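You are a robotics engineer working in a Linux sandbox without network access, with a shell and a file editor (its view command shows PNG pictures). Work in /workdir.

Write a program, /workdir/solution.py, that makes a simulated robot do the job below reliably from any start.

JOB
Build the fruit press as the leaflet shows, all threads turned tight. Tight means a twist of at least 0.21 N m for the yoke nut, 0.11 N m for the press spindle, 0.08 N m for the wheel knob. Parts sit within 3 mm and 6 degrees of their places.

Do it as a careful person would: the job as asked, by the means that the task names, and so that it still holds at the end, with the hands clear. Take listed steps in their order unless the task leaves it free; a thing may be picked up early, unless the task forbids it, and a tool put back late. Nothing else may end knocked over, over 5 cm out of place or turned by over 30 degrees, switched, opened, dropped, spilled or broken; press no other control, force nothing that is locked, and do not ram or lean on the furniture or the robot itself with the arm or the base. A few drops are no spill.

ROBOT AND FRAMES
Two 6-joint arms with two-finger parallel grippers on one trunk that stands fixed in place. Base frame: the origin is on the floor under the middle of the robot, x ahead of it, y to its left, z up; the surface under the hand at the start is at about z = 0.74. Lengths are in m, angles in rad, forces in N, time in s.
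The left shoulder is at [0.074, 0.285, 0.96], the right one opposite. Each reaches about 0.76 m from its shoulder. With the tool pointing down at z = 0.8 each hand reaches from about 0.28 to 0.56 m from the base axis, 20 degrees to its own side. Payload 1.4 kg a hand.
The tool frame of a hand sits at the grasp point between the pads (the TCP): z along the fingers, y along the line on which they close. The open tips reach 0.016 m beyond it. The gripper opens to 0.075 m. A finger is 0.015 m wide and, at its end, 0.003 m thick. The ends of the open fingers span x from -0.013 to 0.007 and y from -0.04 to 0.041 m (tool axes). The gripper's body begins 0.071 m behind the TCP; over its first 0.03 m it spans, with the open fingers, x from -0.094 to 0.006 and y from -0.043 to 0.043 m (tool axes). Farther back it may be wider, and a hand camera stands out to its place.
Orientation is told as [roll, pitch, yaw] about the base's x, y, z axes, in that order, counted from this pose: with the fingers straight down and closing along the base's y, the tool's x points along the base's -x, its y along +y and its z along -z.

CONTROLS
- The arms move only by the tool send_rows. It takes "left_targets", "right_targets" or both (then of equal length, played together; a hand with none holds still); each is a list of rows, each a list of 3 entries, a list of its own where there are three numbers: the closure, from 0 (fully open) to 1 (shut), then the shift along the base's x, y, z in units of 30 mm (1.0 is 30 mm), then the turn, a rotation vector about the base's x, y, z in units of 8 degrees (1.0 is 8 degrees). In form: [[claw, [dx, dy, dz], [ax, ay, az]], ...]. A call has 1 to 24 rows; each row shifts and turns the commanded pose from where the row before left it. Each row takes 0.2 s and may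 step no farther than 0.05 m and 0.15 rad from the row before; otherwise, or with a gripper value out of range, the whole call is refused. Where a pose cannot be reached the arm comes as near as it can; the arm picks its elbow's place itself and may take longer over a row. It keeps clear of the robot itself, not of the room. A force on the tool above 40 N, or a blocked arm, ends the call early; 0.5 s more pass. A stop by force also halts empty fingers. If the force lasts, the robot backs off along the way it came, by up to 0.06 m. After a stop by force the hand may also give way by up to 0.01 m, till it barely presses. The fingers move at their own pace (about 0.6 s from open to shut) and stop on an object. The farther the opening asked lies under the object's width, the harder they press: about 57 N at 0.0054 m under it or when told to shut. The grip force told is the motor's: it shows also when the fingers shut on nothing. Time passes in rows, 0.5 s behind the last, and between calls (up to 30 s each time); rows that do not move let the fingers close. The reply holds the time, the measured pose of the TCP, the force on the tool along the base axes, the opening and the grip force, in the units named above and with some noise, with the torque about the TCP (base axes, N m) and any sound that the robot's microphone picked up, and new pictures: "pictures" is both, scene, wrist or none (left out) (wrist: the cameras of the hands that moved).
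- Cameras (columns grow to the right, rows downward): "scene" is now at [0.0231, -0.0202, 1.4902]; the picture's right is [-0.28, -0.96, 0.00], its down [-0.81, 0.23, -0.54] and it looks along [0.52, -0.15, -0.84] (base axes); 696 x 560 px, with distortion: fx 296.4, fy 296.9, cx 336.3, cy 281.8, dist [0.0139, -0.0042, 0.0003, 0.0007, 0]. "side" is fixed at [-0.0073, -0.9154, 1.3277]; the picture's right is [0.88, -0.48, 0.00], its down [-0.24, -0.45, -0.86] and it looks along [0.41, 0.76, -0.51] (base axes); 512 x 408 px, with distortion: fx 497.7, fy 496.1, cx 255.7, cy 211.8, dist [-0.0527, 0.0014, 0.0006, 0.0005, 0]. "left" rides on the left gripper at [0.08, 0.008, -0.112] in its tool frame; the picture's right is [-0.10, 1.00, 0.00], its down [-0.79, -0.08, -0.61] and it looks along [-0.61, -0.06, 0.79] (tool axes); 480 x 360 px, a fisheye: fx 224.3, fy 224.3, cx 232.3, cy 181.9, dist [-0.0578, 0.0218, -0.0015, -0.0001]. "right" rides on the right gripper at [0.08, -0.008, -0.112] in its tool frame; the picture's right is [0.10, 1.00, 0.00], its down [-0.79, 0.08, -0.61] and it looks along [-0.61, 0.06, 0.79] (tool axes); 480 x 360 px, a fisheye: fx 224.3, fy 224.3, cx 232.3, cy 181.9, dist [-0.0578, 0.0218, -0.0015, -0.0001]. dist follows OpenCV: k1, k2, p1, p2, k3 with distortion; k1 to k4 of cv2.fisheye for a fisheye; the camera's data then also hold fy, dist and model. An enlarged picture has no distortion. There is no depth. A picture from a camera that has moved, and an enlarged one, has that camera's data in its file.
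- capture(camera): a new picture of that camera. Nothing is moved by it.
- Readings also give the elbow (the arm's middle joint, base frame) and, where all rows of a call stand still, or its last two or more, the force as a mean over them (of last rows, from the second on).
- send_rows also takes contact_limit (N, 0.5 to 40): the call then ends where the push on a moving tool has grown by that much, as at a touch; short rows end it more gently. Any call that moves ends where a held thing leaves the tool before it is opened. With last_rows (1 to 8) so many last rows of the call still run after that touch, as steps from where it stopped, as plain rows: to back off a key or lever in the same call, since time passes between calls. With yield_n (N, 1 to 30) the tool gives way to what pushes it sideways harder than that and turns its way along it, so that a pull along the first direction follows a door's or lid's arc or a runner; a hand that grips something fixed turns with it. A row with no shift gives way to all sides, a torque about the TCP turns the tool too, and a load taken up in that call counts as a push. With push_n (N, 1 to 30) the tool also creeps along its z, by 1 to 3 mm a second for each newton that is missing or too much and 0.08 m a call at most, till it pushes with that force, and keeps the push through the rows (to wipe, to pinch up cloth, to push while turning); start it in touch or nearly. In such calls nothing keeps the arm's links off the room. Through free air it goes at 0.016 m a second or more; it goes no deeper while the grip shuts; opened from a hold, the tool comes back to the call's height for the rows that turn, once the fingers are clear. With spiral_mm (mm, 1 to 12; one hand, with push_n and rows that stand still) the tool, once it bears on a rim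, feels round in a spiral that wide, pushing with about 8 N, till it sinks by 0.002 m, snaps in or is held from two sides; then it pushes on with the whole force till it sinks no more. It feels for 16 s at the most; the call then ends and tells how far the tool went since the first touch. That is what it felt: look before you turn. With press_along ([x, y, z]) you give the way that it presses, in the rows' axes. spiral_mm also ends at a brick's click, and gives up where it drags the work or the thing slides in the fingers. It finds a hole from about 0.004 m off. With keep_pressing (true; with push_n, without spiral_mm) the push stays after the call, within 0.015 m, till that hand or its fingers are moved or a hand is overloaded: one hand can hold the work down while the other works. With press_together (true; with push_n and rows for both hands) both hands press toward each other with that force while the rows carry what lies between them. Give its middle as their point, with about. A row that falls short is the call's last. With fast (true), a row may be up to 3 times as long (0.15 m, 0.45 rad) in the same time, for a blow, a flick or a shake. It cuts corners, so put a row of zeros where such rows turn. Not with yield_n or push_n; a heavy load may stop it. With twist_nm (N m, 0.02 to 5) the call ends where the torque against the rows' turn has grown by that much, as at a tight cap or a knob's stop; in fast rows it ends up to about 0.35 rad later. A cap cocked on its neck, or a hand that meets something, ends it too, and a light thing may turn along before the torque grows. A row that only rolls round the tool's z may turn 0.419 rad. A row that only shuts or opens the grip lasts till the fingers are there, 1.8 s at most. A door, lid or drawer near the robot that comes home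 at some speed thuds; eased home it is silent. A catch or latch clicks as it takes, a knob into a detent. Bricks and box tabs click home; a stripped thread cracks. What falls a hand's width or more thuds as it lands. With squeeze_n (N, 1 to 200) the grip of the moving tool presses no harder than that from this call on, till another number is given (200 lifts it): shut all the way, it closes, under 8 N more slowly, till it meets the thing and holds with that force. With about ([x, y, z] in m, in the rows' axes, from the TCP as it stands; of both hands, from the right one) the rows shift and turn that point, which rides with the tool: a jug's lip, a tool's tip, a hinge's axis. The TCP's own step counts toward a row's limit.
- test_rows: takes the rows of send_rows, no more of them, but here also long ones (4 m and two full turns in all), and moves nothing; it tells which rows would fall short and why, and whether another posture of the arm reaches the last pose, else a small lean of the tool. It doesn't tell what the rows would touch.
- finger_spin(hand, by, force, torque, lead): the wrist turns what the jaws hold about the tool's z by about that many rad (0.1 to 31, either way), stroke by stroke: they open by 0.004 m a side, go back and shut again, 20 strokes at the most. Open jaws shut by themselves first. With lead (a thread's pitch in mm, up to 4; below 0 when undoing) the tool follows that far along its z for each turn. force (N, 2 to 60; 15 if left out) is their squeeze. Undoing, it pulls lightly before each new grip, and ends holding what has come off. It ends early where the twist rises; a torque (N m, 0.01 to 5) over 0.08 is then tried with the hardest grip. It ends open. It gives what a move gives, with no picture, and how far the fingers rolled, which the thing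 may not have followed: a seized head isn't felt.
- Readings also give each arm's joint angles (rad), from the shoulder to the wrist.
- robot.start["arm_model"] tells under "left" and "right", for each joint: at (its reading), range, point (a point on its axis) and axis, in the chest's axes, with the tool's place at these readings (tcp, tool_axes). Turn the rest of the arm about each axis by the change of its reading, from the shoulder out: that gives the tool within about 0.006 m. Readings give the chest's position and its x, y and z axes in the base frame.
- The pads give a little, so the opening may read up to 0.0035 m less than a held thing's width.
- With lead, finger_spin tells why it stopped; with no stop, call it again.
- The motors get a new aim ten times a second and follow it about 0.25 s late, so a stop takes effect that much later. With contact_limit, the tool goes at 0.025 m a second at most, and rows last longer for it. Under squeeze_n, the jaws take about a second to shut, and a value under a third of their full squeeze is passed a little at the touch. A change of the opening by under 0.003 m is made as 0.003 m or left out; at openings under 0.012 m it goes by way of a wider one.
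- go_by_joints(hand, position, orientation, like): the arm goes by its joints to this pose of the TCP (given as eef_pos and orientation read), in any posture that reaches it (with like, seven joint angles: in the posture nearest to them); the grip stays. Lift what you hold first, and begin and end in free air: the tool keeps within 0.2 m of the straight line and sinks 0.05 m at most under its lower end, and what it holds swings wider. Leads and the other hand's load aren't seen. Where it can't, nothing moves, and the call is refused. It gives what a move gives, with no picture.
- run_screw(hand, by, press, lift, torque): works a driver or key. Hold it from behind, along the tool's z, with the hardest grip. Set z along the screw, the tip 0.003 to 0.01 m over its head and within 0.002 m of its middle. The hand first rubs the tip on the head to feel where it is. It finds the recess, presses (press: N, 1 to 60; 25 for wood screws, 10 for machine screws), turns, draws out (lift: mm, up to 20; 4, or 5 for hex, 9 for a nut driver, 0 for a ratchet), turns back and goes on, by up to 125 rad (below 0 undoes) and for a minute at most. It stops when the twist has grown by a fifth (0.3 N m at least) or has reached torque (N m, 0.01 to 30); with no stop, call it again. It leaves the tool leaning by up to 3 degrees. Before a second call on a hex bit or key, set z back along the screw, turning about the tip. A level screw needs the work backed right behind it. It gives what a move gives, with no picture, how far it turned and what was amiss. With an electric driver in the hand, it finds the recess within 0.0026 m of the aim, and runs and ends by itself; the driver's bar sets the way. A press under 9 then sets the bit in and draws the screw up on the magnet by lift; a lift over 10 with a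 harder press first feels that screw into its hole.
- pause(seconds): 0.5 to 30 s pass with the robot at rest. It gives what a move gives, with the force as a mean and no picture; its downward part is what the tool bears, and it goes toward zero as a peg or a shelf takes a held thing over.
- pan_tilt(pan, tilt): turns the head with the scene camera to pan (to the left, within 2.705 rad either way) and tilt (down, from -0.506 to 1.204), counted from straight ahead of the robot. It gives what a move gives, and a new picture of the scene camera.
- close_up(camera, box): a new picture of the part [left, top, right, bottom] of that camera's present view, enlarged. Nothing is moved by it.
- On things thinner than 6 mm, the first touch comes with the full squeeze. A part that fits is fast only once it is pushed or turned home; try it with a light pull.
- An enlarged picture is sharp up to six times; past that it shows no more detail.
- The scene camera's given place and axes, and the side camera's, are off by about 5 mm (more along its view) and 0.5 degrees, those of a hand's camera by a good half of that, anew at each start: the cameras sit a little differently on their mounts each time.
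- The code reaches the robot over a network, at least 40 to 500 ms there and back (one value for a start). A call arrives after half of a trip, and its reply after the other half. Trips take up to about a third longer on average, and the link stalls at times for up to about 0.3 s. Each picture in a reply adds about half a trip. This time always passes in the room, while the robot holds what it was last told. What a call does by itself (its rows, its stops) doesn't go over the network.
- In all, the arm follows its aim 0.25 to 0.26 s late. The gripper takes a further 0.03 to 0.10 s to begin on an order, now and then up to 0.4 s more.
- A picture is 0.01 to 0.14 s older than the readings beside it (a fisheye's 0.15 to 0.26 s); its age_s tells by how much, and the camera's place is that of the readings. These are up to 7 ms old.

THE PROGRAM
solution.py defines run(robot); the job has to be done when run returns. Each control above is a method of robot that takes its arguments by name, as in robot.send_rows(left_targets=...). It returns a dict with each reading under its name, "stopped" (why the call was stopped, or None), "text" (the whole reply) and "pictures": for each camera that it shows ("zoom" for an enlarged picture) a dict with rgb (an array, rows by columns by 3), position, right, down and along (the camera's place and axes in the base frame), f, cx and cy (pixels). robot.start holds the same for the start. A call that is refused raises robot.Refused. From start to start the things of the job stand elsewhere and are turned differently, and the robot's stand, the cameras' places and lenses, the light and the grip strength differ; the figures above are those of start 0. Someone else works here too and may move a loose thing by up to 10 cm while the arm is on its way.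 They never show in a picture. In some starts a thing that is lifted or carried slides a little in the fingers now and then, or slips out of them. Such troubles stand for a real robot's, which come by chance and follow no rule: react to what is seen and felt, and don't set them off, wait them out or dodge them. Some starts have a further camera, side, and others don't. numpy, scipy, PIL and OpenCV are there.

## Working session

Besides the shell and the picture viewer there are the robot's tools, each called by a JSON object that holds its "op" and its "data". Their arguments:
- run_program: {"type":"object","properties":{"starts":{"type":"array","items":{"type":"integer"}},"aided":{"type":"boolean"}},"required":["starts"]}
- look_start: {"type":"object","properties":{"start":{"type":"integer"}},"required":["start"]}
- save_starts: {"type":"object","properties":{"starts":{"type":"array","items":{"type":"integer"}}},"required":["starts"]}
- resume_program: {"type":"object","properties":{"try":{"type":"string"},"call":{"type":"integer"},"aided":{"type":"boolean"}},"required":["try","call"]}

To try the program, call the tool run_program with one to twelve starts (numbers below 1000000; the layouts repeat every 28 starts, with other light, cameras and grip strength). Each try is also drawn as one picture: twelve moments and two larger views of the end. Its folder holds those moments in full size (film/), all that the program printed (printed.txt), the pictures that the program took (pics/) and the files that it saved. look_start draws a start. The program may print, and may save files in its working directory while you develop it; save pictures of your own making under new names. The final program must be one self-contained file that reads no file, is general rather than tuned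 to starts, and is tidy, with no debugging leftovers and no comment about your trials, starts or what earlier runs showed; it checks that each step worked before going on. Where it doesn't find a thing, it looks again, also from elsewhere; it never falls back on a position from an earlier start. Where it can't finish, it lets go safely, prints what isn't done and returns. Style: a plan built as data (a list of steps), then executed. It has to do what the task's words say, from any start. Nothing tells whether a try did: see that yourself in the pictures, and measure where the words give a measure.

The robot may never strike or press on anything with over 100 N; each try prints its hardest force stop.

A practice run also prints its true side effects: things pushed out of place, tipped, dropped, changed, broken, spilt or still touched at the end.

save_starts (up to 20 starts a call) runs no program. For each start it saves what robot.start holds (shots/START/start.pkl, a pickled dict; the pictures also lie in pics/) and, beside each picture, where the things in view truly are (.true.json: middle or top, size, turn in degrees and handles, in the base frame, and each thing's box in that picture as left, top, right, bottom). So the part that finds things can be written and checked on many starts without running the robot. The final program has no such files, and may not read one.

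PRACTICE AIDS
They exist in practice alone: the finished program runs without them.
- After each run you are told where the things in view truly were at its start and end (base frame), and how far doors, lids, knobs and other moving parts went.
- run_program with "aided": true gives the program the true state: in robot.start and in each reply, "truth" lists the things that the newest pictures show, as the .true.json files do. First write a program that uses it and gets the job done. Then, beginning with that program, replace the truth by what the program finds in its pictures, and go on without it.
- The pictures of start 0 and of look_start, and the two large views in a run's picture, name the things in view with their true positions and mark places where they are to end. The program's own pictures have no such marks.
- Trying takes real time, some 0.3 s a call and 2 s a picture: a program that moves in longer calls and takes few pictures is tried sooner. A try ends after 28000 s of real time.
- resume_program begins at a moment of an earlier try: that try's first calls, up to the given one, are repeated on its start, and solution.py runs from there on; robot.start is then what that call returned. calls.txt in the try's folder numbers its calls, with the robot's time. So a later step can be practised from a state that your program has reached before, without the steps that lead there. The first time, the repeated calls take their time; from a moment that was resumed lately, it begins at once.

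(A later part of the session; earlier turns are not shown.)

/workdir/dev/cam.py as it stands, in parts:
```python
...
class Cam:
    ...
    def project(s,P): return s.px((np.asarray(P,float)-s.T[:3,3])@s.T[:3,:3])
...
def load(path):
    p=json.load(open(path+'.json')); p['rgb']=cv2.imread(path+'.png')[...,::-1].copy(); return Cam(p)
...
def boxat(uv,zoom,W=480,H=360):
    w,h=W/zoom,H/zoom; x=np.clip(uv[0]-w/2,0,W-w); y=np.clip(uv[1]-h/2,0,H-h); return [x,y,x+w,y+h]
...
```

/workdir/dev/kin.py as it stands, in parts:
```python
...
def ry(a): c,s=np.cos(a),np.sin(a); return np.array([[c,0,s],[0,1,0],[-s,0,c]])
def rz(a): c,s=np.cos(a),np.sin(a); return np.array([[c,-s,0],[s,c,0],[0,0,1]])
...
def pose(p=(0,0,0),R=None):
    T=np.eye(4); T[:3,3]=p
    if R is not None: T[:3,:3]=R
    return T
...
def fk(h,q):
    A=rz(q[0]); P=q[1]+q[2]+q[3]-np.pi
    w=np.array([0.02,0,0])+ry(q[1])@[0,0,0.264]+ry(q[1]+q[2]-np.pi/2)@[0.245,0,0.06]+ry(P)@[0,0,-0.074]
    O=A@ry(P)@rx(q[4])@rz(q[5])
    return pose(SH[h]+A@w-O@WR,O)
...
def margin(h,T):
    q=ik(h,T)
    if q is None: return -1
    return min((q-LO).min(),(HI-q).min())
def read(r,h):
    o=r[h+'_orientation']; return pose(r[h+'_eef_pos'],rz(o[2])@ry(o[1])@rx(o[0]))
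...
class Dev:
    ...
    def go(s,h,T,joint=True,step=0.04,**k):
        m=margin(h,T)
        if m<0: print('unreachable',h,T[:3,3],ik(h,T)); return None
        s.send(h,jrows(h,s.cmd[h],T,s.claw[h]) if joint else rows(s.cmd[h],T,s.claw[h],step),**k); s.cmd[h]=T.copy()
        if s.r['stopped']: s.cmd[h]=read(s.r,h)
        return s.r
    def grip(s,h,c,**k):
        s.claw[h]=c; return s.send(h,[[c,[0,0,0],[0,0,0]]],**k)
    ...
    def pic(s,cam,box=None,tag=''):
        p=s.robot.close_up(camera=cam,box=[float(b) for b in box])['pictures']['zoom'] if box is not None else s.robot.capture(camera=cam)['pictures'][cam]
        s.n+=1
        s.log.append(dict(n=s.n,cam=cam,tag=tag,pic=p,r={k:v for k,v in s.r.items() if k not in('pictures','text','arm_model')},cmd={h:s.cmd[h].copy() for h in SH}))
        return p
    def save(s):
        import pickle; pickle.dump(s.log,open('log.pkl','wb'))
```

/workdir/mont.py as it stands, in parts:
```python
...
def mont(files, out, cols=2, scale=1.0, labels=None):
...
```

{"op": "resume_program", "data": {"try": "runs/006_start0", "call": 16}}

```text
start 0: the program ran to its end; ended at 35 s after 7 calls; force stops 0; side effects: none; picture: runs/007_start0/film.png
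truly, at the start (base frame, m): press base middle [0.521, -0.126, 0.826], turned -106.0 degrees; sieve base middle [0.468, 0.095, 0.749], turned 91.0 degrees; beech stave middle [0.324, -0.293, 0.786], turned -19.0 degrees; beech stave middle [0.306, -0.345, 0.786], turned -19.0 degrees; beech stave middle [0.289, -0.397, 0.786], turned -19.0 degrees; beech stave middle [0.271, -0.449, 0.786], turned -19.0 degrees; beech stave middle [0.254, -0.501, 0.786], turned -19.0 degrees; beech stave middle [0.377, -0.311, 0.786], turned -19.0 degrees; beech stave middle [0.359, -0.363, 0.786], turned -19.0 degrees; beech stave middle [0.342, -0.415, 0.786], turned -19.0 degrees; beech stave middle [0.324, -0.467, 0.786], turned -19.0 degrees; beech stave middle [0.307, -0.519, 0.786], turned -19.0 degrees; top hoop middle [0.692, 0.064, 0.747], turned -122.0 degrees; press block middle [0.55, -0.335, 0.782], turned -47.0 degrees; thrust cap middle [0.349, -0.192, 0.748], turned -121.0 degrees; press yoke middle [0.438, -0.398, 0.752], turned -99.0 degrees
truly, at the end (base frame, m): press base middle [0.45, -0.123, 0.826], turned -103.0 degrees; sieve base middle [0.468, 0.095, 0.749], turned 91.0 degrees; beech stave middle [0.324, -0.293, 0.786], turned -19.0 degrees; beech stave middle [0.306, -0.345, 0.786], turned -19.0 degrees; beech stave middle [0.289, -0.397, 0.786], turned -19.0 degrees; beech stave middle [0.271, -0.449, 0.786], turned -19.0 degrees; beech stave middle [0.254, -0.501, 0.786], turned -19.0 degrees; beech stave middle [0.377, -0.311, 0.786], turned -19.0 degrees; beech stave middle [0.359, -0.363, 0.786], turned -19.0 degrees; beech stave middle [0.342, -0.415, 0.786], turned -19.0 degrees; beech stave middle [0.324, -0.467, 0.786], turned -19.0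 degrees; beech stave middle [0.307, -0.519, 0.786], turned -19.0 degrees; top hoop middle [0.692, 0.064, 0.747], turned -122.0 degrees; press block middle [0.55, -0.335, 0.782], turned -47.0 degrees; thrust cap middle [0.349, -0.192, 0.748], turned -121.0 degrees; press yoke middle [0.438, -0.398, 0.752], turned -99.0 degrees
 1 26.4 right [ 0.4008 -0.1294  0.7809] lag [ 1.2 -4.4  0.3] [-0.7 -0.4 -0.4] F [13.8, 0.5, -8.0] M [0.1, 0.29, -0.09] w 0.0051 57.2
 2 27.8 right [ 0.3897 -0.1273  0.7816] lag [ 3.1 -8.3  1. ] [-1.7 -0.8 -1. ] F [15.2, -0.2, -6.5] M [0.03, 0.25, -0.15] w 0.0049 56.5
 3 29.3 right [ 0.3778 -0.1246  0.7823] lag [  4.2 -11.6   1.7] [-2.5 -1.  -1.6] F [14.7, -1.5, -5.1] M [-0.02, 0.18, -0.13] w 0.0047 57.1
 4 31.0 right [ 0.3805 -0.1243  0.7829] lag [-53.1 -31.3   2.3] [-6.8  9.6 -1.9] F [0.1, -3.5, 1.2] M [0.17, 0.18, -0.2] w 0.0036 56.7
 5 32.2 right [ 0.3731 -0.1175  0.7813] lag [-60.5 -24.5   0.7] [-5.6 11.4 -0.9] F [-0.2, 0.3, 1.4] M [-0.06, -0.02, 0.01] w 0.0295 0.1
 6 34.1 right [ 0.3698 -0.1209  0.9401] lag [-63.8 -27.9 -10.5] [-6.8 13.  -0.7] F [0.0, -0.5, -1.0] M [0.01, -0.05, 0.04] w 0.0295 0.1
```

```bash
cd /workdir; cat > solution.py <<'E'
import sys, time; sys.path.insert(0,'/workdir/dev')
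from cam import *
def run(robot):
    t0=time.time()
    D=Dev(robot)
    for h,a in (('left',-0.35),('right',0.0)):
        D.go(h,fk(h,np.array([a,-0.3,0.97,1.37,0,0])))
    D.pic('scene')
    for x in (100,300):
        D.pic('scene',[x,185,x+232,185+187])
    print(t0,time.time())
E
```

```text
(no output)
```

{"op": "run_program", "data": {"starts": [0,1,2,3,4,5,6,7,8,9,10,11]}}

```text
start 0: the program ran to its end; ended at 7 s after 5 calls; force stops 0; side effects: none; picture: runs/008_start0/film.png
truly, at the start (base frame, m): press base middle [0.521, -0.126, 0.826], turned -106.0 degrees; sieve base middle [0.468, 0.095, 0.749], turned 91.0 degrees; beech stave middle [0.324, -0.293, 0.786], turned -19.0 degrees; beech stave middle [0.306, -0.345, 0.786], turned -19.0 degrees; beech stave middle [0.289, -0.397, 0.786], turned -19.0 degrees; beech stave middle [0.271, -0.449, 0.786], turned -19.0 degrees; beech stave middle [0.254, -0.501, 0.786], turned -19.0 degrees; beech stave middle [0.377, -0.311, 0.786], turned -19.0 degrees; beech stave middle [0.359, -0.363, 0.786], turned -19.0 degrees; beech stave middle [0.342, -0.415, 0.786], turned -19.0 degrees; beech stave middle [0.324, -0.467, 0.786], turned -19.0 degrees; beech stave middle [0.307, -0.519, 0.786], turned -19.0 degrees; top hoop middle [0.692, 0.064, 0.747], turned -122.0 degrees; press block middle [0.55, -0.335, 0.782], turned -47.0 degrees; thrust cap middle [0.349, -0.192, 0.748], turned -121.0 degrees; press yoke middle [0.438, -0.398, 0.752], turned -99.0 degrees
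truly, at the end (base frame, m): press base middle [0.521, -0.126, 0.826], turned -106.0 degrees; sieve base middle [0.468, 0.095, 0.749], turned 91.0 degrees; beech stave middle [0.324, -0.293, 0.786], turned -19.0 degrees; beech stave middle [0.306, -0.345, 0.786], turned -19.0 degrees; beech stave middle [0.289, -0.397, 0.786], turned -19.0 degrees; beech stave middle [0.271, -0.449, 0.786], turned -19.0 degrees; beech stave middle [0.254, -0.501, 0.786], turned -19.0 degrees; beech stave middle [0.377, -0.311, 0.786], turned -19.0 degrees; beech stave middle [0.359, -0.363, 0.786], turned -19.0 degrees; beech stave middle [0.342, -0.415, 0.786], turned -19.0 degrees; beech stave middle [0.324, -0.467, 0.786], turned -19.0 degrees; beech stave middle [0.307, -0.519, 0.786], turned -19.0 degrees; top hoop middle [0.692, 0.064, 0.747], turned -122.0 degrees; press block middle [0.55, -0.335, 0.782], turned -47.0 degrees; thrust cap middle [0.349, -0.192, 0.748], turned -121.0 degrees; press yoke middle [0.438, -0.398, 0.752], turned -99.0 degrees
1798416414.5445602 1798416429.63463

start 1: the program ran to its end; ended at 6 s after 5 calls; force stops 0; side effects: none; picture: runs/008_start1/film.png
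truly, at the start (base frame, m): press base middle [0.449, -0.215, 0.826], turned -100.0 degrees; sieve base middle [0.427, 0.054, 0.749], turned -83.0 degrees; beech stave middle [0.217, -0.398, 0.786], turned -20.0 degrees; beech stave middle [0.198, -0.449, 0.786], turned -20.0 degrees; beech stave middle [0.179, -0.501, 0.786], turned -20.0 degrees; beech stave middle [0.159, -0.552, 0.786], turned -20.0 degrees; beech stave middle [0.14, -0.604, 0.786], turned -20.0 degrees; beech stave middle [0.269, -0.417, 0.786], turned -20.0 degrees; beech stave middle [0.25, -0.469, 0.786], turned -20.0 degrees; beech stave middle [0.231, -0.52, 0.786], turned -20.0 degrees; beech stave middle [0.212, -0.572, 0.786], turned -20.0 degrees; beech stave middle [0.193, -0.623, 0.786], turned -20.0 degrees; top hoop middle [0.675, 0.004, 0.747], turned -78.0 degrees; press block middle [0.503, -0.428, 0.782], turned 110.0 degrees; thrust cap middle [0.21, -0.287, 0.748], turned -113.0 degrees; press yoke middle [0.316, -0.471, 0.752], turned -93.0 degrees
truly, at the end (base frame, m): press base middle [0.449, -0.215, 0.826], turned -100.0 degrees; sieve base middle [0.427, 0.054, 0.749], turned -83.0 degrees; beech stave middle [0.217, -0.398, 0.786], turned -20.0 degrees; beech stave middle [0.198, -0.449, 0.786], turned -20.0 degrees; beech stave middle [0.179, -0.501, 0.786], turned -20.0 degrees; beech stave middle [0.159, -0.552, 0.786], turned -20.0 degrees; beech stave middle [0.14, -0.604, 0.786], turned -20.0 degrees; beech stave middle [0.269, -0.417, 0.786], turned -20.0 degrees; beech stave middle [0.25, -0.469, 0.786], turned -20.0 degrees; beech stave middle [0.231, -0.52, 0.786], turned -20.0 degrees; beech stave middle [0.212, -0.572, 0.786], turned -20.0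 degrees; beech stave middle [0.193, -0.623, 0.786], turned -20.0 degrees; top hoop middle [0.675, 0.004, 0.747], turned -78.0 degrees; press block middle [0.503, -0.428, 0.782], turned 110.0 degrees; thrust cap middle [0.21, -0.287, 0.748], turned -113.0 degrees; press yoke middle [0.316, -0.471, 0.752], turned -93.0 degrees
1798416442.2377493 1798416455.6374986

start 2: the program ran to its end; ended at 5 s after 5 calls; force stops 0; side effects: none; picture: runs/008_start2/film.png
truly, at the start (base frame, m): press base middle [0.446, -0.197, 0.826], turned -91.0 degrees; sieve base middle [0.41, 0.061, 0.749], turned -99.0 degrees; beech stave middle [0.225, -0.325, 0.786], turned -19.0 degrees; beech stave middle [0.207, -0.377, 0.786], turned -19.0 degrees; beech stave middle [0.189, -0.429, 0.786], turned -19.0 degrees; beech stave middle [0.171, -0.481, 0.786], turned -19.0 degrees; beech stave middle [0.153, -0.533, 0.786], turned -19.0 degrees; beech stave middle [0.277, -0.343, 0.786], turned -19.0 degrees; beech stave middle [0.26, -0.395, 0.786], turned -19.0 degrees; beech stave middle [0.242, -0.447, 0.786], turned -19.0 degrees; beech stave middle [0.224, -0.499, 0.786], turned -19.0 degrees; beech stave middle [0.206, -0.551, 0.786], turned -19.0 degrees; top hoop middle [0.598, 0.056, 0.747], turned 101.0 degrees; press block middle [0.489, -0.438, 0.782], turned -177.0 degrees; thrust cap middle [0.255, -0.255, 0.748], turned -90.0 degrees; press yoke middle [0.321, -0.468, 0.752], turned -97.0 degrees
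truly, at the end (base frame, m): press base middle [0.446, -0.197, 0.826], turned -91.0 degrees; sieve base middle [0.41, 0.061, 0.749], turned -99.0 degrees; beech stave middle [0.225, -0.325, 0.786], turned -19.0 degrees; beech stave middle [0.207, -0.377, 0.786], turned -19.0 degrees; beech stave middle [0.189, -0.429, 0.786], turned -19.0 degrees; beech stave middle [0.171, -0.481, 0.786], turned -19.0 degrees; beech stave middle [0.153, -0.533, 0.786], turned -19.0 degrees; beech stave middle [0.277, -0.343, 0.786], turned -19.0 degrees; beech stave middle [0.26, -0.395, 0.786], turned -19.0 degrees; beech stave middle [0.242, -0.447, 0.786], turned -19.0 degrees; beech stave middle [0.224, -0.499, 0.786], turned -19.0 degrees; beech stave middle [0.206, -0.551, 0.786], turned -19.0 degrees; top hoop middle [0.598, 0.056, 0.747], turned 101.0 degrees; press block middle [0.489, -0.438, 0.782], turned -177.0 degrees; thrust cap middle [0.255, -0.255, 0.748], turned -90.0 degrees; press yoke middle [0.321, -0.468, 0.752], turned -97.0 degrees
1798416387.4903262 1798416399.282231

start 3: the program ran to its end; ended at 7 s after 5 calls; force stops 0; side effects: none; picture: runs/008_start3/film.png
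truly, at the start (base frame, m): press base middle [0.52, -0.077, 0.826], turned -108.0 degrees; sieve base middle [0.502, 0.156, 0.749], turned -109.0 degrees; beech stave middle [0.323, -0.235, 0.786], turned -17.0 degrees; beech stave middle [0.307, -0.288, 0.786], turned -17.0 degrees; beech stave middle [0.291, -0.341, 0.786], turned -17.0 degrees; beech stave middle [0.275, -0.393, 0.786], turned -17.0 degrees; beech stave middle [0.259, -0.446, 0.786], turned -17.0 degrees; beech stave middle [0.376, -0.252, 0.786], turned -17.0 degrees; beech stave middle [0.36, -0.304, 0.786], turned -17.0 degrees; beech stave middle [0.344, -0.357, 0.786], turned -17.0 degrees; beech stave middle [0.328, -0.41, 0.786], turned -17.0 degrees; beech stave middle [0.313, -0.462, 0.786], turned -17.0 degrees; top hoop middle [0.753, 0.199, 0.747], turned -138.0 degrees; press block middle [0.579, -0.389, 0.782], turned 125.0 degrees; thrust cap middle [0.341, -0.133, 0.748], turned -67.0 degrees; press yoke middle [0.425, -0.323, 0.752], turned -106.0 degrees
truly, at the end (base frame, m): press base middle [0.52, -0.077, 0.826], turned -108.0 degrees; sieve base middle [0.502, 0.156, 0.749], turned -109.0 degrees; beech stave middle [0.323, -0.235, 0.786], turned -17.0 degrees; beech stave middle [0.307, -0.288, 0.786], turned -17.0 degrees; beech stave middle [0.291, -0.341, 0.786], turned -17.0 degrees; beech stave middle [0.275, -0.393, 0.786], turned -17.0 degrees; beech stave middle [0.259, -0.446, 0.786], turned -17.0 degrees; beech stave middle [0.376, -0.252, 0.786], turned -17.0 degrees; beech stave middle [0.36, -0.304, 0.786], turned -17.0 degrees; beech stave middle [0.344, -0.357, 0.786], turned -17.0 degrees; beech stave middle [0.328, -0.41, 0.786], turned -17.0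 degrees; beech stave middle [0.313, -0.462, 0.786], turned -17.0 degrees; top hoop middle [0.753, 0.199, 0.747], turned -138.0 degrees; press block middle [0.579, -0.389, 0.782], turned 125.0 degrees; thrust cap middle [0.341, -0.133, 0.748], turned -67.0 degrees; press yoke middle [0.425, -0.323, 0.752], turned -106.0 degrees
1798416414.3479939 1798416430.2148879

start 4: the program ran to its end; ended at 6 s after 5 calls; force stops 0; side effects: none; picture: runs/008_start4/film.png
truly, at the start (base frame, m): press base middle [0.532, -0.061, 0.826], turned -89.0 degrees; sieve base middle [0.529, 0.166, 0.749], turned -152.0 degrees; beech stave middle [0.325, -0.225, 0.786], turned -19.0 degrees; beech stave middle [0.307, -0.277, 0.786], turned -19.0 degrees; beech stave middle [0.289, -0.329, 0.786], turned -19.0 degrees; beech stave middle [0.271, -0.381, 0.786], turned -19.0 degrees; beech stave middle [0.253, -0.433, 0.786], turned -19.0 degrees; beech stave middle [0.378, -0.243, 0.786], turned -19.0 degrees; beech stave middle [0.36, -0.295, 0.786], turned -19.0 degrees; beech stave middle [0.342, -0.347, 0.786], turned -19.0 degrees; beech stave middle [0.324, -0.399, 0.786], turned -19.0 degrees; beech stave middle [0.306, -0.451, 0.786], turned -19.0 degrees; top hoop middle [0.716, 0.146, 0.747], turned 106.0 degrees; press block middle [0.601, -0.389, 0.782], turned 121.0 degrees; thrust cap middle [0.561, -0.485, 0.748], turned -174.0 degrees; press yoke middle [0.416, -0.298, 0.752], turned -96.0 degrees
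truly, at the end (base frame, m): press base middle [0.532, -0.061, 0.826], turned -89.0 degrees; sieve base middle [0.529, 0.166, 0.749], turned -152.0 degrees; beech stave middle [0.325, -0.225, 0.786], turned -19.0 degrees; beech stave middle [0.307, -0.277, 0.786], turned -19.0 degrees; beech stave middle [0.289, -0.329, 0.786], turned -19.0 degrees; beech stave middle [0.271, -0.381, 0.786], turned -19.0 degrees; beech stave middle [0.253, -0.433, 0.786], turned -19.0 degrees; beech stave middle [0.378, -0.243, 0.786], turned -19.0 degrees; beech stave middle [0.36, -0.295, 0.786], turned -19.0 degrees; beech stave middle [0.342, -0.347, 0.786], turned -19.0 degrees; beech stave middle [0.324, -0.399, 0.786], turned -19.0 degrees; beech stave middle [0.306, -0.451, 0.786], turned -19.0 degrees; top hoop middle [0.716, 0.146, 0.747], turned 106.0 degrees; press block middle [0.601, -0.389, 0.782], turned 121.0 degrees; thrust cap middle [0.561, -0.485, 0.748], turned -174.0 degrees; press yoke middle [0.416, -0.298, 0.752], turned -96.0 degrees
1798416441.2993212 1798416454.0057752

start 5: the program ran to its end; ended at 6 s after 5 calls; force stops 0; side effects: none; picture: runs/008_start5/film.png
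truly, at the start (base frame, m): press base middle [0.42, -0.23, 0.826], turned -109.0 degrees; sieve base middle [0.43, 0.038, 0.749], turned -111.0 degrees; beech stave middle [0.214, -0.414, 0.786], turned -17.0 degrees; beech stave middle [0.198, -0.466, 0.786], turned -17.0 degrees; beech stave middle [0.181, -0.519, 0.786], turned -17.0 degrees; beech stave middle [0.165, -0.571, 0.786], turned -17.0 degrees; beech stave middle [0.149, -0.624, 0.786], turned -17.0 degrees; beech stave middle [0.267, -0.43, 0.786], turned -17.0 degrees; beech stave middle [0.251, -0.483, 0.786], turned -17.0 degrees; beech stave middle [0.235, -0.535, 0.786], turned -17.0 degrees; beech stave middle [0.219, -0.588, 0.786], turned -17.0 degrees; beech stave middle [0.202, -0.64, 0.786], turned -17.0 degrees; top hoop middle [0.555, -0.082, 0.747], turned -118.0 degrees; press block middle [0.437, -0.461, 0.782], turned -91.0 degrees; thrust cap middle [0.224, -0.26, 0.748], turned 135.0 degrees; press yoke middle [0.32, -0.497, 0.752], turned -100.0 degrees
truly, at the end (base frame, m): press base middle [0.42, -0.23, 0.826], turned -109.0 degrees; sieve base middle [0.43, 0.038, 0.749], turned -111.0 degrees; beech stave middle [0.214, -0.414, 0.786], turned -17.0 degrees; beech stave middle [0.198, -0.466, 0.786], turned -17.0 degrees; beech stave middle [0.181, -0.519, 0.786], turned -17.0 degrees; beech stave middle [0.165, -0.571, 0.786], turned -17.0 degrees; beech stave middle [0.149, -0.624, 0.786], turned -17.0 degrees; beech stave middle [0.267, -0.43, 0.786], turned -17.0 degrees; beech stave middle [0.251, -0.483, 0.786], turned -17.0 degrees; beech stave middle [0.235, -0.535, 0.786], turned -17.0 degrees; beech stave middle [0.219, -0.588, 0.786], turned -17.0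 degrees; beech stave middle [0.202, -0.64, 0.786], turned -17.0 degrees; top hoop middle [0.555, -0.082, 0.747], turned -118.0 degrees; press block middle [0.437, -0.461, 0.782], turned -91.0 degrees; thrust cap middle [0.224, -0.26, 0.748], turned 135.0 degrees; press yoke middle [0.32, -0.497, 0.752], turned -100.0 degrees
1798416439.8549182 1798416453.196922

start 6: the program ran to its end; ended at 5 s after 5 calls; force stops 0; side effects: none; picture: runs/008_start6/film.png
truly, at the start (base frame, m): press base middle [0.475, -0.191, 0.826], turned -98.0 degrees; sieve base middle [0.433, 0.027, 0.749], turned -116.0 degrees; beech stave middle [0.289, -0.382, 0.786], turned -22.0 degrees; beech stave middle [0.268, -0.433, 0.786], turned -22.0 degrees; beech stave middle [0.247, -0.484, 0.786], turned -22.0 degrees; beech stave middle [0.226, -0.535, 0.786], turned -22.0 degrees; beech stave middle [0.205, -0.585, 0.786], turned -22.0 degrees; beech stave middle [0.341, -0.403, 0.786], turned -22.0 degrees; beech stave middle [0.32, -0.454, 0.786], turned -22.0 degrees; beech stave middle [0.299, -0.505, 0.786], turned -22.0 degrees; beech stave middle [0.278, -0.556, 0.786], turned -22.0 degrees; beech stave middle [0.257, -0.607, 0.786], turned -22.0 degrees; top hoop middle [0.641, 0.04, 0.747], turned -171.0 degrees; press block middle [0.539, -0.394, 0.782], turned -25.0 degrees; thrust cap middle [0.316, -0.231, 0.748], turned -40.0 degrees; press yoke middle [0.373, -0.422, 0.752], turned -109.0 degrees
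truly, at the end (base frame, m): press base middle [0.475, -0.191, 0.826], turned -98.0 degrees; sieve base middle [0.433, 0.027, 0.749], turned -116.0 degrees; beech stave middle [0.289, -0.382, 0.786], turned -22.0 degrees; beech stave middle [0.268, -0.433, 0.786], turned -22.0 degrees; beech stave middle [0.247, -0.484, 0.786], turned -22.0 degrees; beech stave middle [0.226, -0.535, 0.786], turned -22.0 degrees; beech stave middle [0.205, -0.585, 0.786], turned -22.0 degrees; beech stave middle [0.341, -0.403, 0.786], turned -22.0 degrees; beech stave middle [0.32, -0.454, 0.786], turned -22.0 degrees; beech stave middle [0.299, -0.505, 0.786], turned -22.0 degrees; beech stave middle [0.278, -0.556, 0.786], turned -22.0 degrees; beech stave middle [0.257, -0.607, 0.786], turned -22.0 degrees; top hoop middle [0.641, 0.04, 0.747], turned -171.0 degrees; press block middle [0.539, -0.394, 0.782], turned -25.0 degrees; thrust cap middle [0.316, -0.231, 0.748], turned -40.0 degrees; press yoke middle [0.373, -0.422, 0.752], turned -109.0 degrees
1798416388.966481 1798416403.068839

start 7: the program ran to its end; ended at 5 s after 5 calls; force stops 0; side effects: none; picture: runs/008_start7/film.png
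truly, at the start (base frame, m): press base middle [0.524, -0.081, 0.826], turned -98.0 degrees; sieve base middle [0.509, 0.2, 0.749], turned -124.0 degrees; beech stave middle [0.331, -0.247, 0.786], turned -19.0 degrees; beech stave middle [0.313, -0.299, 0.786], turned -19.0 degrees; beech stave middle [0.295, -0.351, 0.786], turned -19.0 degrees; beech stave middle [0.277, -0.403, 0.786], turned -19.0 degrees; beech stave middle [0.258, -0.454, 0.786], turned -19.0 degrees; beech stave middle [0.384, -0.265, 0.786], turned -19.0 degrees; beech stave middle [0.366, -0.317, 0.786], turned -19.0 degrees; beech stave middle [0.348, -0.369, 0.786], turned -19.0 degrees; beech stave middle [0.329, -0.421, 0.786], turned -19.0 degrees; beech stave middle [0.311, -0.473, 0.786], turned -19.0 degrees; top hoop middle [0.715, 0.176, 0.747], turned -75.0 degrees; press block middle [0.595, -0.315, 0.782], turned -37.0 degrees; thrust cap middle [0.385, 0.098, 0.748], turned -94.0 degrees; press yoke middle [0.423, -0.322, 0.752], turned -109.0 degrees
truly, at the end (base frame, m): press base middle [0.524, -0.081, 0.826], turned -98.0 degrees; sieve base middle [0.509, 0.2, 0.749], turned -124.0 degrees; beech stave middle [0.331, -0.247, 0.786], turned -19.0 degrees; beech stave middle [0.313, -0.299, 0.786], turned -19.0 degrees; beech stave middle [0.295, -0.351, 0.786], turned -19.0 degrees; beech stave middle [0.277, -0.403, 0.786], turned -19.0 degrees; beech stave middle [0.258, -0.454, 0.786], turned -19.0 degrees; beech stave middle [0.384, -0.265, 0.786], turned -19.0 degrees; beech stave middle [0.366, -0.317, 0.786], turned -19.0 degrees; beech stave middle [0.348, -0.369, 0.786], turned -19.0 degrees; beech stave middle [0.329, -0.421, 0.786], turned -19.0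 degrees; beech stave middle [0.311, -0.473, 0.786], turned -19.0 degrees; top hoop middle [0.715, 0.176, 0.747], turned -75.0 degrees; press block middle [0.595, -0.315, 0.782], turned -37.0 degrees; thrust cap middle [0.385, 0.098, 0.748], turned -94.0 degrees; press yoke middle [0.423, -0.322, 0.752], turned -109.0 degrees
1798416413.088224 1798416425.908635

start 8: the program ran to its end; ended at 6 s after 5 calls; force stops 0; side effects: none; picture: runs/008_start8/film.png
truly, at the start (base frame, m): press base middle [0.424, -0.176, 0.826], turned -109.0 degrees; sieve base middle [0.431, 0.044, 0.749], turned -84.0 degrees; beech stave middle [0.222, -0.365, 0.786], turned -5.0 degrees; beech stave middle [0.218, -0.42, 0.786], turned -5.0 degrees; beech stave middle [0.213, -0.475, 0.786], turned -5.0 degrees; beech stave middle [0.208, -0.529, 0.786], turned -5.0 degrees; beech stave middle [0.204, -0.584, 0.786], turned -5.0 degrees; beech stave middle [0.278, -0.37, 0.786], turned -5.0 degrees; beech stave middle [0.273, -0.424, 0.786], turned -5.0 degrees; beech stave middle [0.269, -0.479, 0.786], turned -5.0 degrees; beech stave middle [0.264, -0.534, 0.786], turned -5.0 degrees; beech stave middle [0.259, -0.589, 0.786], turned -5.0 degrees; top hoop middle [0.652, 0.088, 0.747], turned 23.0 degrees; press block middle [0.485, -0.387, 0.782], turned -166.0 degrees; thrust cap middle [0.248, -0.302, 0.748], turned -92.0 degrees; press yoke middle [0.322, -0.434, 0.752], turned -104.0 degrees
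truly, at the end (base frame, m): press base middle [0.424, -0.176, 0.826], turned -109.0 degrees; sieve base middle [0.431, 0.044, 0.749], turned -84.0 degrees; beech stave middle [0.222, -0.365, 0.786], turned -5.0 degrees; beech stave middle [0.218, -0.42, 0.786], turned -5.0 degrees; beech stave middle [0.213, -0.475, 0.786], turned -5.0 degrees; beech stave middle [0.208, -0.529, 0.786], turned -5.0 degrees; beech stave middle [0.204, -0.584, 0.786], turned -5.0 degrees; beech stave middle [0.278, -0.37, 0.786], turned -5.0 degrees; beech stave middle [0.273, -0.424, 0.786], turned -5.0 degrees; beech stave middle [0.269, -0.479, 0.786], turned -5.0 degrees; beech stave middle [0.264, -0.534, 0.786], turned -5.0 degrees; beech stave middle [0.259, -0.589, 0.786], turned -5.0 degrees; top hoop middle [0.652, 0.088, 0.747], turned 23.0 degrees; press block middle [0.485, -0.387, 0.782], turned -166.0 degrees; thrust cap middle [0.248, -0.302, 0.748], turned -92.0 degrees; press yoke middle [0.322, -0.434, 0.752], turned -104.0 degrees
1798416442.6343958 1798416455.6687322

start 9: the program ran to its end; ended at 6 s after 5 calls; force stops 0; side effects: none; picture: runs/008_start9/film.png
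truly, at the start (base frame, m): press base middle [0.42, -0.18, 0.826], turned -109.0 degrees; sieve base middle [0.402, 0.053, 0.749], turned -109.0 degrees; beech stave middle [0.225, -0.325, 0.786], turned -19.0 degrees; beech stave middle [0.207, -0.377, 0.786], turned -19.0 degrees; beech stave middle [0.189, -0.429, 0.786], turned -19.0 degrees; beech stave middle [0.171, -0.481, 0.786], turned -19.0 degrees; beech stave middle [0.153, -0.533, 0.786], turned -19.0 degrees; beech stave middle [0.277, -0.343, 0.786], turned -19.0 degrees; beech stave middle [0.26, -0.395, 0.786], turned -19.0 degrees; beech stave middle [0.242, -0.447, 0.786], turned -19.0 degrees; beech stave middle [0.224, -0.499, 0.786], turned -19.0 degrees; beech stave middle [0.206, -0.551, 0.786], turned -19.0 degrees; top hoop middle [0.569, 0.062, 0.747], turned 18.0 degrees; press block middle [0.464, -0.404, 0.782], turned 91.0 degrees; thrust cap middle [0.252, -0.257, 0.748], turned -97.0 degrees; press yoke middle [0.328, -0.458, 0.752], turned -105.0 degrees
truly, at the end (base frame, m): press base middle [0.42, -0.18, 0.826], turned -109.0 degrees; sieve base middle [0.402, 0.053, 0.749], turned -109.0 degrees; beech stave middle [0.225, -0.325, 0.786], turned -19.0 degrees; beech stave middle [0.207, -0.377, 0.786], turned -19.0 degrees; beech stave middle [0.189, -0.429, 0.786], turned -19.0 degrees; beech stave middle [0.171, -0.481, 0.786], turned -19.0 degrees; beech stave middle [0.153, -0.533, 0.786], turned -19.0 degrees; beech stave middle [0.277, -0.343, 0.786], turned -19.0 degrees; beech stave middle [0.26, -0.395, 0.786], turned -19.0 degrees; beech stave middle [0.242, -0.447, 0.786], turned -19.0 degrees; beech stave middle [0.224, -0.499, 0.786], turned -19.0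 degrees; beech stave middle [0.206, -0.551, 0.786], turned -19.0 degrees; top hoop middle [0.569, 0.062, 0.747], turned 18.0 degrees; press block middle [0.464, -0.404, 0.782], turned 91.0 degrees; thrust cap middle [0.252, -0.257, 0.748], turned -97.0 degrees; press yoke middle [0.328, -0.458, 0.752], turned -105.0 degrees
1798416388.8043394 1798416403.0618787

start 10: the program ran to its end; ended at 6 s after 5 calls; force stops 0; side effects: none; picture: runs/008_start10/film.png
truly, at the start (base frame, m): press base middle [0.47, -0.081, 0.826], turned -109.0 degrees; sieve base middle [0.463, 0.154, 0.749], turned -89.0 degrees; beech stave middle [0.275, -0.225, 0.786], turned -19.0 degrees; beech stave middle [0.257, -0.277, 0.786], turned -19.0 degrees; beech stave middle [0.239, -0.329, 0.786], turned -19.0 degrees; beech stave middle [0.221, -0.381, 0.786], turned -19.0 degrees; beech stave middle [0.203, -0.433, 0.786], turned -19.0 degrees; beech stave middle [0.328, -0.243, 0.786], turned -19.0 degrees; beech stave middle [0.31, -0.295, 0.786], turned -19.0 degrees; beech stave middle [0.292, -0.347, 0.786], turned -19.0 degrees; beech stave middle [0.274, -0.399, 0.786], turned -19.0 degrees; beech stave middle [0.256, -0.451, 0.786], turned -19.0 degrees; top hoop middle [0.669, 0.159, 0.747], turned -27.0 degrees; press block middle [0.546, -0.395, 0.782], turned 69.0 degrees; thrust cap middle [0.263, -0.146, 0.748], turned 118.0 degrees; press yoke middle [0.386, -0.358, 0.752], turned -100.0 degrees
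truly, at the end (base frame, m): press base middle [0.47, -0.081, 0.826], turned -109.0 degrees; sieve base middle [0.463, 0.154, 0.749], turned -89.0 degrees; beech stave middle [0.275, -0.225, 0.786], turned -19.0 degrees; beech stave middle [0.257, -0.277, 0.786], turned -19.0 degrees; beech stave middle [0.239, -0.329, 0.786], turned -19.0 degrees; beech stave middle [0.221, -0.381, 0.786], turned -19.0 degrees; beech stave middle [0.203, -0.433, 0.786], turned -19.0 degrees; beech stave middle [0.328, -0.243, 0.786], turned -19.0 degrees; beech stave middle [0.31, -0.295, 0.786], turned -19.0 degrees; beech stave middle [0.292, -0.347, 0.786], turned -19.0 degrees; beech stave middle [0.274, -0.399, 0.786], turned -19.0 degrees; beech stave middle [0.256, -0.451, 0.786], turned -19.0 degrees; top hoop middle [0.669, 0.159, 0.747], turned -27.0 degrees; press block middle [0.546, -0.395, 0.782], turned 69.0 degrees; thrust cap middle [0.263, -0.146, 0.748], turned 118.0 degrees; press yoke middle [0.386, -0.358, 0.752], turned -100.0 degrees
1798416387.389061 1798416400.0851066

start 11: the program ran to its end; ended at 5 s after 5 calls; force stops 0; side effects: none; picture: runs/008_start11/film.png
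truly, at the start (base frame, m): press base middle [0.603, -0.13, 0.826], turned -92.0 degrees; sieve base middle [0.567, 0.084, 0.749], turned -103.0 degrees; beech stave middle [0.358, -0.34, 0.786], turned -4.0 degrees; beech stave middle [0.354, -0.395, 0.786], turned -4.0 degrees; beech stave middle [0.35, -0.45, 0.786], turned -4.0 degrees; beech stave middle [0.346, -0.505, 0.786], turned -4.0 degrees; beech stave middle [0.342, -0.56, 0.786], turned -4.0 degrees; beech stave middle [0.414, -0.344, 0.786], turned -4.0 degrees; beech stave middle [0.41, -0.399, 0.786], turned -4.0 degrees; beech stave middle [0.406, -0.454, 0.786], turned -4.0 degrees; beech stave middle [0.402, -0.509, 0.786], turned -4.0 degrees; beech stave middle [0.398, -0.564, 0.786], turned -4.0 degrees; top hoop middle [0.714, 0.063, 0.747], turned -109.0 degrees; press block middle [0.655, -0.385, 0.782], turned 81.0 degrees; thrust cap middle [0.431, -0.209, 0.748], turned -122.0 degrees; press yoke middle [0.472, -0.423, 0.752], turned -107.0 degrees
truly, at the end (base frame, m): press base middle [0.603, -0.13, 0.826], turned -92.0 degrees; sieve base middle [0.567, 0.084, 0.749], turned -103.0 degrees; beech stave middle [0.358, -0.34, 0.786], turned -4.0 degrees; beech stave middle [0.354, -0.395, 0.786], turned -4.0 degrees; beech stave middle [0.35, -0.45, 0.786], turned -4.0 degrees; beech stave middle [0.346, -0.505, 0.786], turned -4.0 degrees; beech stave middle [0.342, -0.56, 0.786], turned -4.0 degrees; beech stave middle [0.414, -0.344, 0.786], turned -4.0 degrees; beech stave middle [0.41, -0.399, 0.786], turned -4.0 degrees; beech stave middle [0.406, -0.454, 0.786], turned -4.0 degrees; beech stave middle [0.402, -0.509, 0.786], turned -4.0 degrees; beech stave middle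 [0.398, -0.564, 0.786], turned -4.0 degrees; top hoop middle [0.714, 0.063, 0.747], turned -109.0 degrees; press block middle [0.655, -0.385, 0.782], turned 81.0 degrees; thrust cap middle [0.431, -0.209, 0.748], turned -122.0 degrees; press yoke middle [0.472, -0.423, 0.752], turned -107.0 degrees
1798416414.279185 1798416424.6774457
```

```bash
cd /workdir
python3 - <<'E'
import cv2, mont,glob
ims=[];lab=[]
for s in (1,5,11):
    f=sorted(glob.glob(f'runs/008_start{s}/pics/*.png'))[-3:]
    for g in f: ims.append(cv2.imread(g)); lab.append(str(s))
mont.mont(ims,'v/b.png',3,0.7,lab)
E
```

```text
(no output)
```

View /workdir/v/b.png

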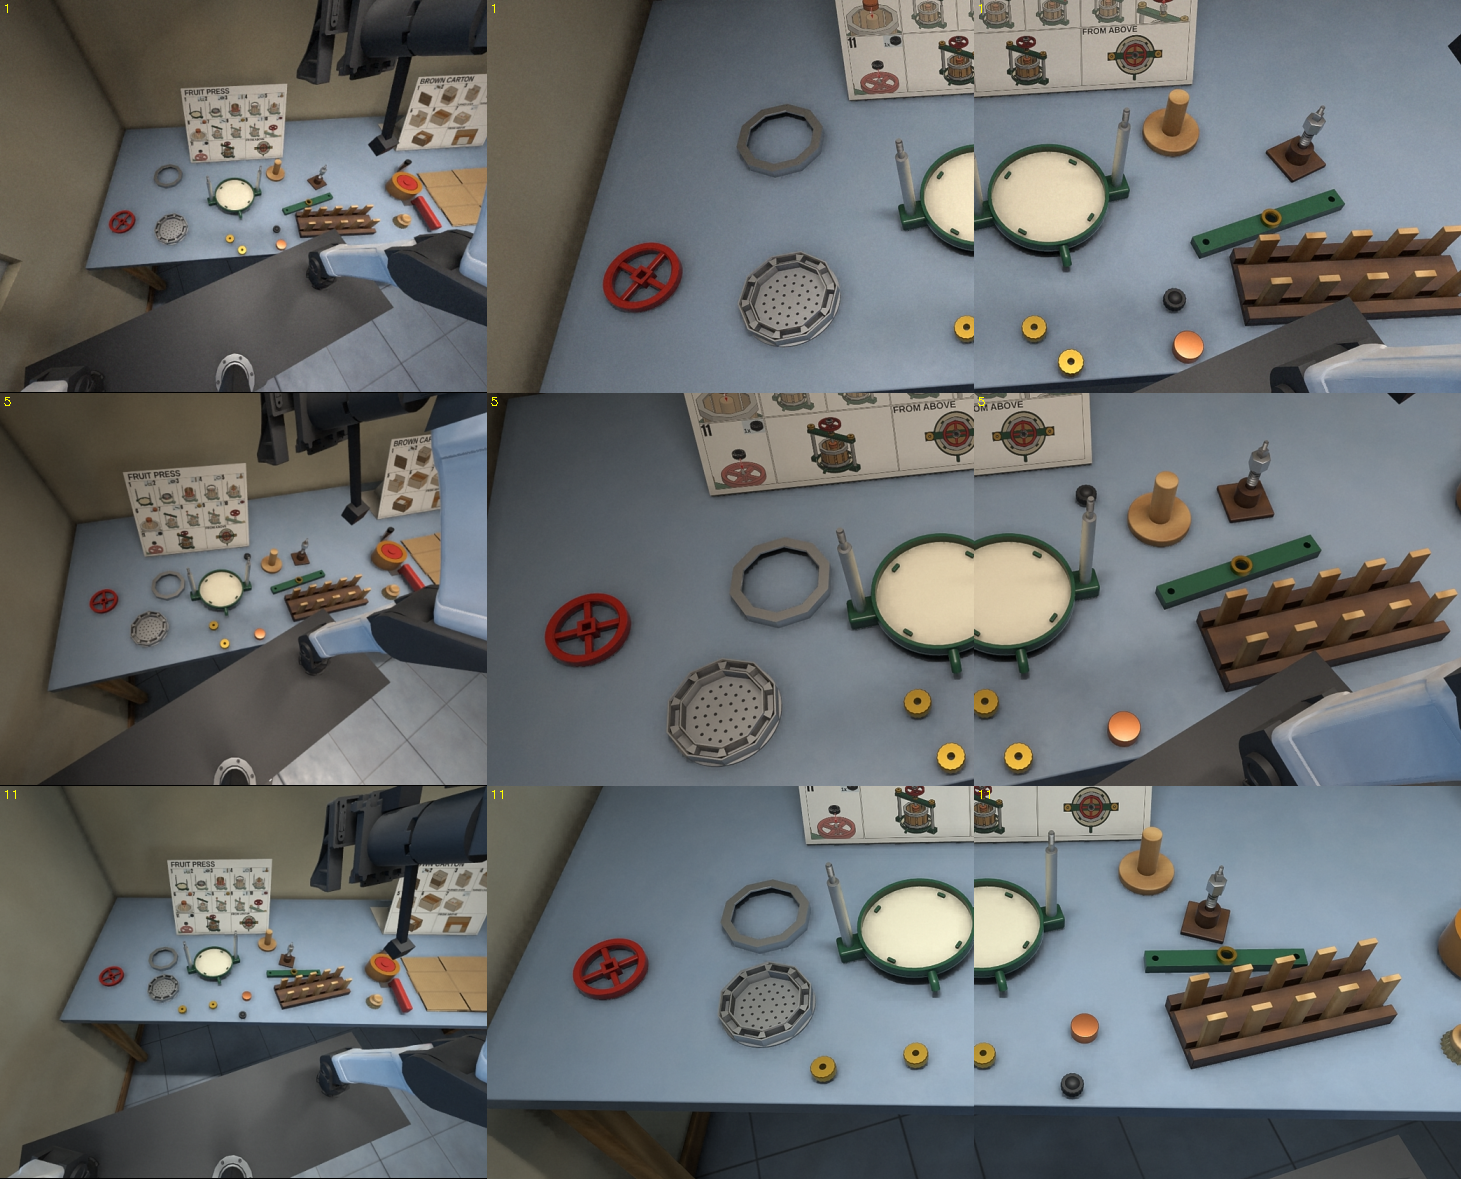

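```bash
cd /workdir; cat > solution.py <<'E'
import sys, time; sys.path.insert(0,'/workdir/dev')
from cam import *
def run(robot):
    D=Dev(robot); h='right'
    S=Cam(robot.start['pictures']['side'])
    P=np.array([0.3,-0.42,0.97]); C=P+[0,0,0.07]
    d=C-S.T[:3,3]; az=np.arctan2(d[1],d[0]); el=np.arcsin(-d[2]/np.linalg.norm(d))
    for name,O,cl in (('alongy',rz(az)@ry(el)@rz(-np.pi/2),0),('alongx',rz(az)@ry(el),0),('alongx',rz(az)@ry(el),1)):
        D.claw[h]=cl
        T=pose(P-[0.05,0,0.05] if margin(h,pose(P,O))<0 else P,O)
        if D.go(h,T) is None: continue
        D.grip(h,cl)
        D.pic('side',boxat(S.project(T[:3,:3]@[0.01,0,0.065]+T[:3,3]),2.2,512,408),name)
        D.pic(h)
    D.pic(h,boxat([232,165],4))
    D.grip(h,0); D.pic(h,boxat([232,165],3))
    D.save()
E
```

```text
(no output)
```

{"op": "run_program", "data": {"starts": [0]}}

```text
start 0: the program ran to its end; ended at 15 s after 15 calls; force stops 0; side effects: none; picture: runs/009_start0/film.png
truly, at the start (base frame, m): press base middle [0.521, -0.126, 0.826], turned -106.0 degrees; sieve base middle [0.468, 0.095, 0.749], turned 91.0 degrees; beech stave middle [0.324, -0.293, 0.786], turned -19.0 degrees; beech stave middle [0.306, -0.345, 0.786], turned -19.0 degrees; beech stave middle [0.289, -0.397, 0.786], turned -19.0 degrees; beech stave middle [0.271, -0.449, 0.786], turned -19.0 degrees; beech stave middle [0.254, -0.501, 0.786], turned -19.0 degrees; beech stave middle [0.377, -0.311, 0.786], turned -19.0 degrees; beech stave middle [0.359, -0.363, 0.786], turned -19.0 degrees; beech stave middle [0.342, -0.415, 0.786], turned -19.0 degrees; beech stave middle [0.324, -0.467, 0.786], turned -19.0 degrees; beech stave middle [0.307, -0.519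, 0.786], turned -19.0 degrees; top hoop middle [0.692, 0.064, 0.747], turned -122.0 degrees; press block middle [0.55, -0.335, 0.782], turned -47.0 degrees; thrust cap middle [0.349, -0.192, 0.748], turned -121.0 degrees; press yoke middle [0.438, -0.398, 0.752], turned -99.0 degrees
truly, at the end (base frame, m): press base middle [0.521, -0.126, 0.826], turned -106.0 degrees; sieve base middle [0.468, 0.095, 0.749], turned 91.0 degrees; beech stave middle [0.324, -0.293, 0.786], turned -19.0 degrees; beech stave middle [0.306, -0.345, 0.786], turned -19.0 degrees; beech stave middle [0.289, -0.397, 0.786], turned -19.0 degrees; beech stave middle [0.271, -0.449, 0.786], turned -19.0 degrees; beech stave middle [0.254, -0.501, 0.786], turned -19.0 degrees; beech stave middle [0.377, -0.311, 0.786], turned -19.0 degrees; beech stave middle [0.359, -0.363, 0.786], turned -19.0 degrees; beech stave middle [0.342, -0.415, 0.786], turned -19.0 degrees; beech stave middle [0.324, -0.467, 0.786], turned -19.0 degrees; beech stave middle [0.307, -0.519, 0.786], turned -19.0 degrees; top hoop middle [0.692, 0.064, 0.747], turned -122.0 degrees; press block middle [0.55, -0.335, 0.782], turned -47.0 degrees; thrust cap middle [0.349, -0.192, 0.748], turned -121.0 degrees; press yoke middle [0.438, -0.398, 0.752], turned -99.0 degrees
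```

```bash
cd /workdir/dev; python3 - <<'E'
from cam import *
import pickle,sys,glob; sys.path.insert(0,'..'); import mont
L=pickle.load(open(sorted(glob.glob('../runs/*_start0/log.pkl'))[-1],'rb'))
ims=[]
for e in L:
    c=Cam(e['pic']); im=(255*(c.rgb[...,::-1]/255.)**0.55).astype('uint8'); T=read(e['r'],'right')
    k=1.6 if e['cam']=='side' else 1.3
    im=cv2.resize(im,None,fx=k,fy=k,interpolation=cv2.INTER_CUBIC)
    if e['cam']=='side':
        for a in np.arange(-0.1,0.101,0.02):
            for z in np.arange(-0.02,0.161,0.02):
                p=[a,0,z] if e['tag']=='alongy' else [0,a,z]
                u=(c.project(T[:3,:3]@p+T[:3,3])+.5)*k; cv2.circle(im,tuple(int(x) for x in u),3 if abs(a)+abs(z)<1e-6 else 1,(0,0,255),-1)
    ims.append(im); print(e['tag'],e['r']['right_width'])
mont.mont([i for i,e in zip(ims,L) if e['cam']=='side']+[ims[-3]],'../v/a.png',2,1)
E
```

```text
alongy 0.075
 0.075
alongx 0.075
 0.075
alongx 0.0
 0.0
 0.0
 0.0749
```

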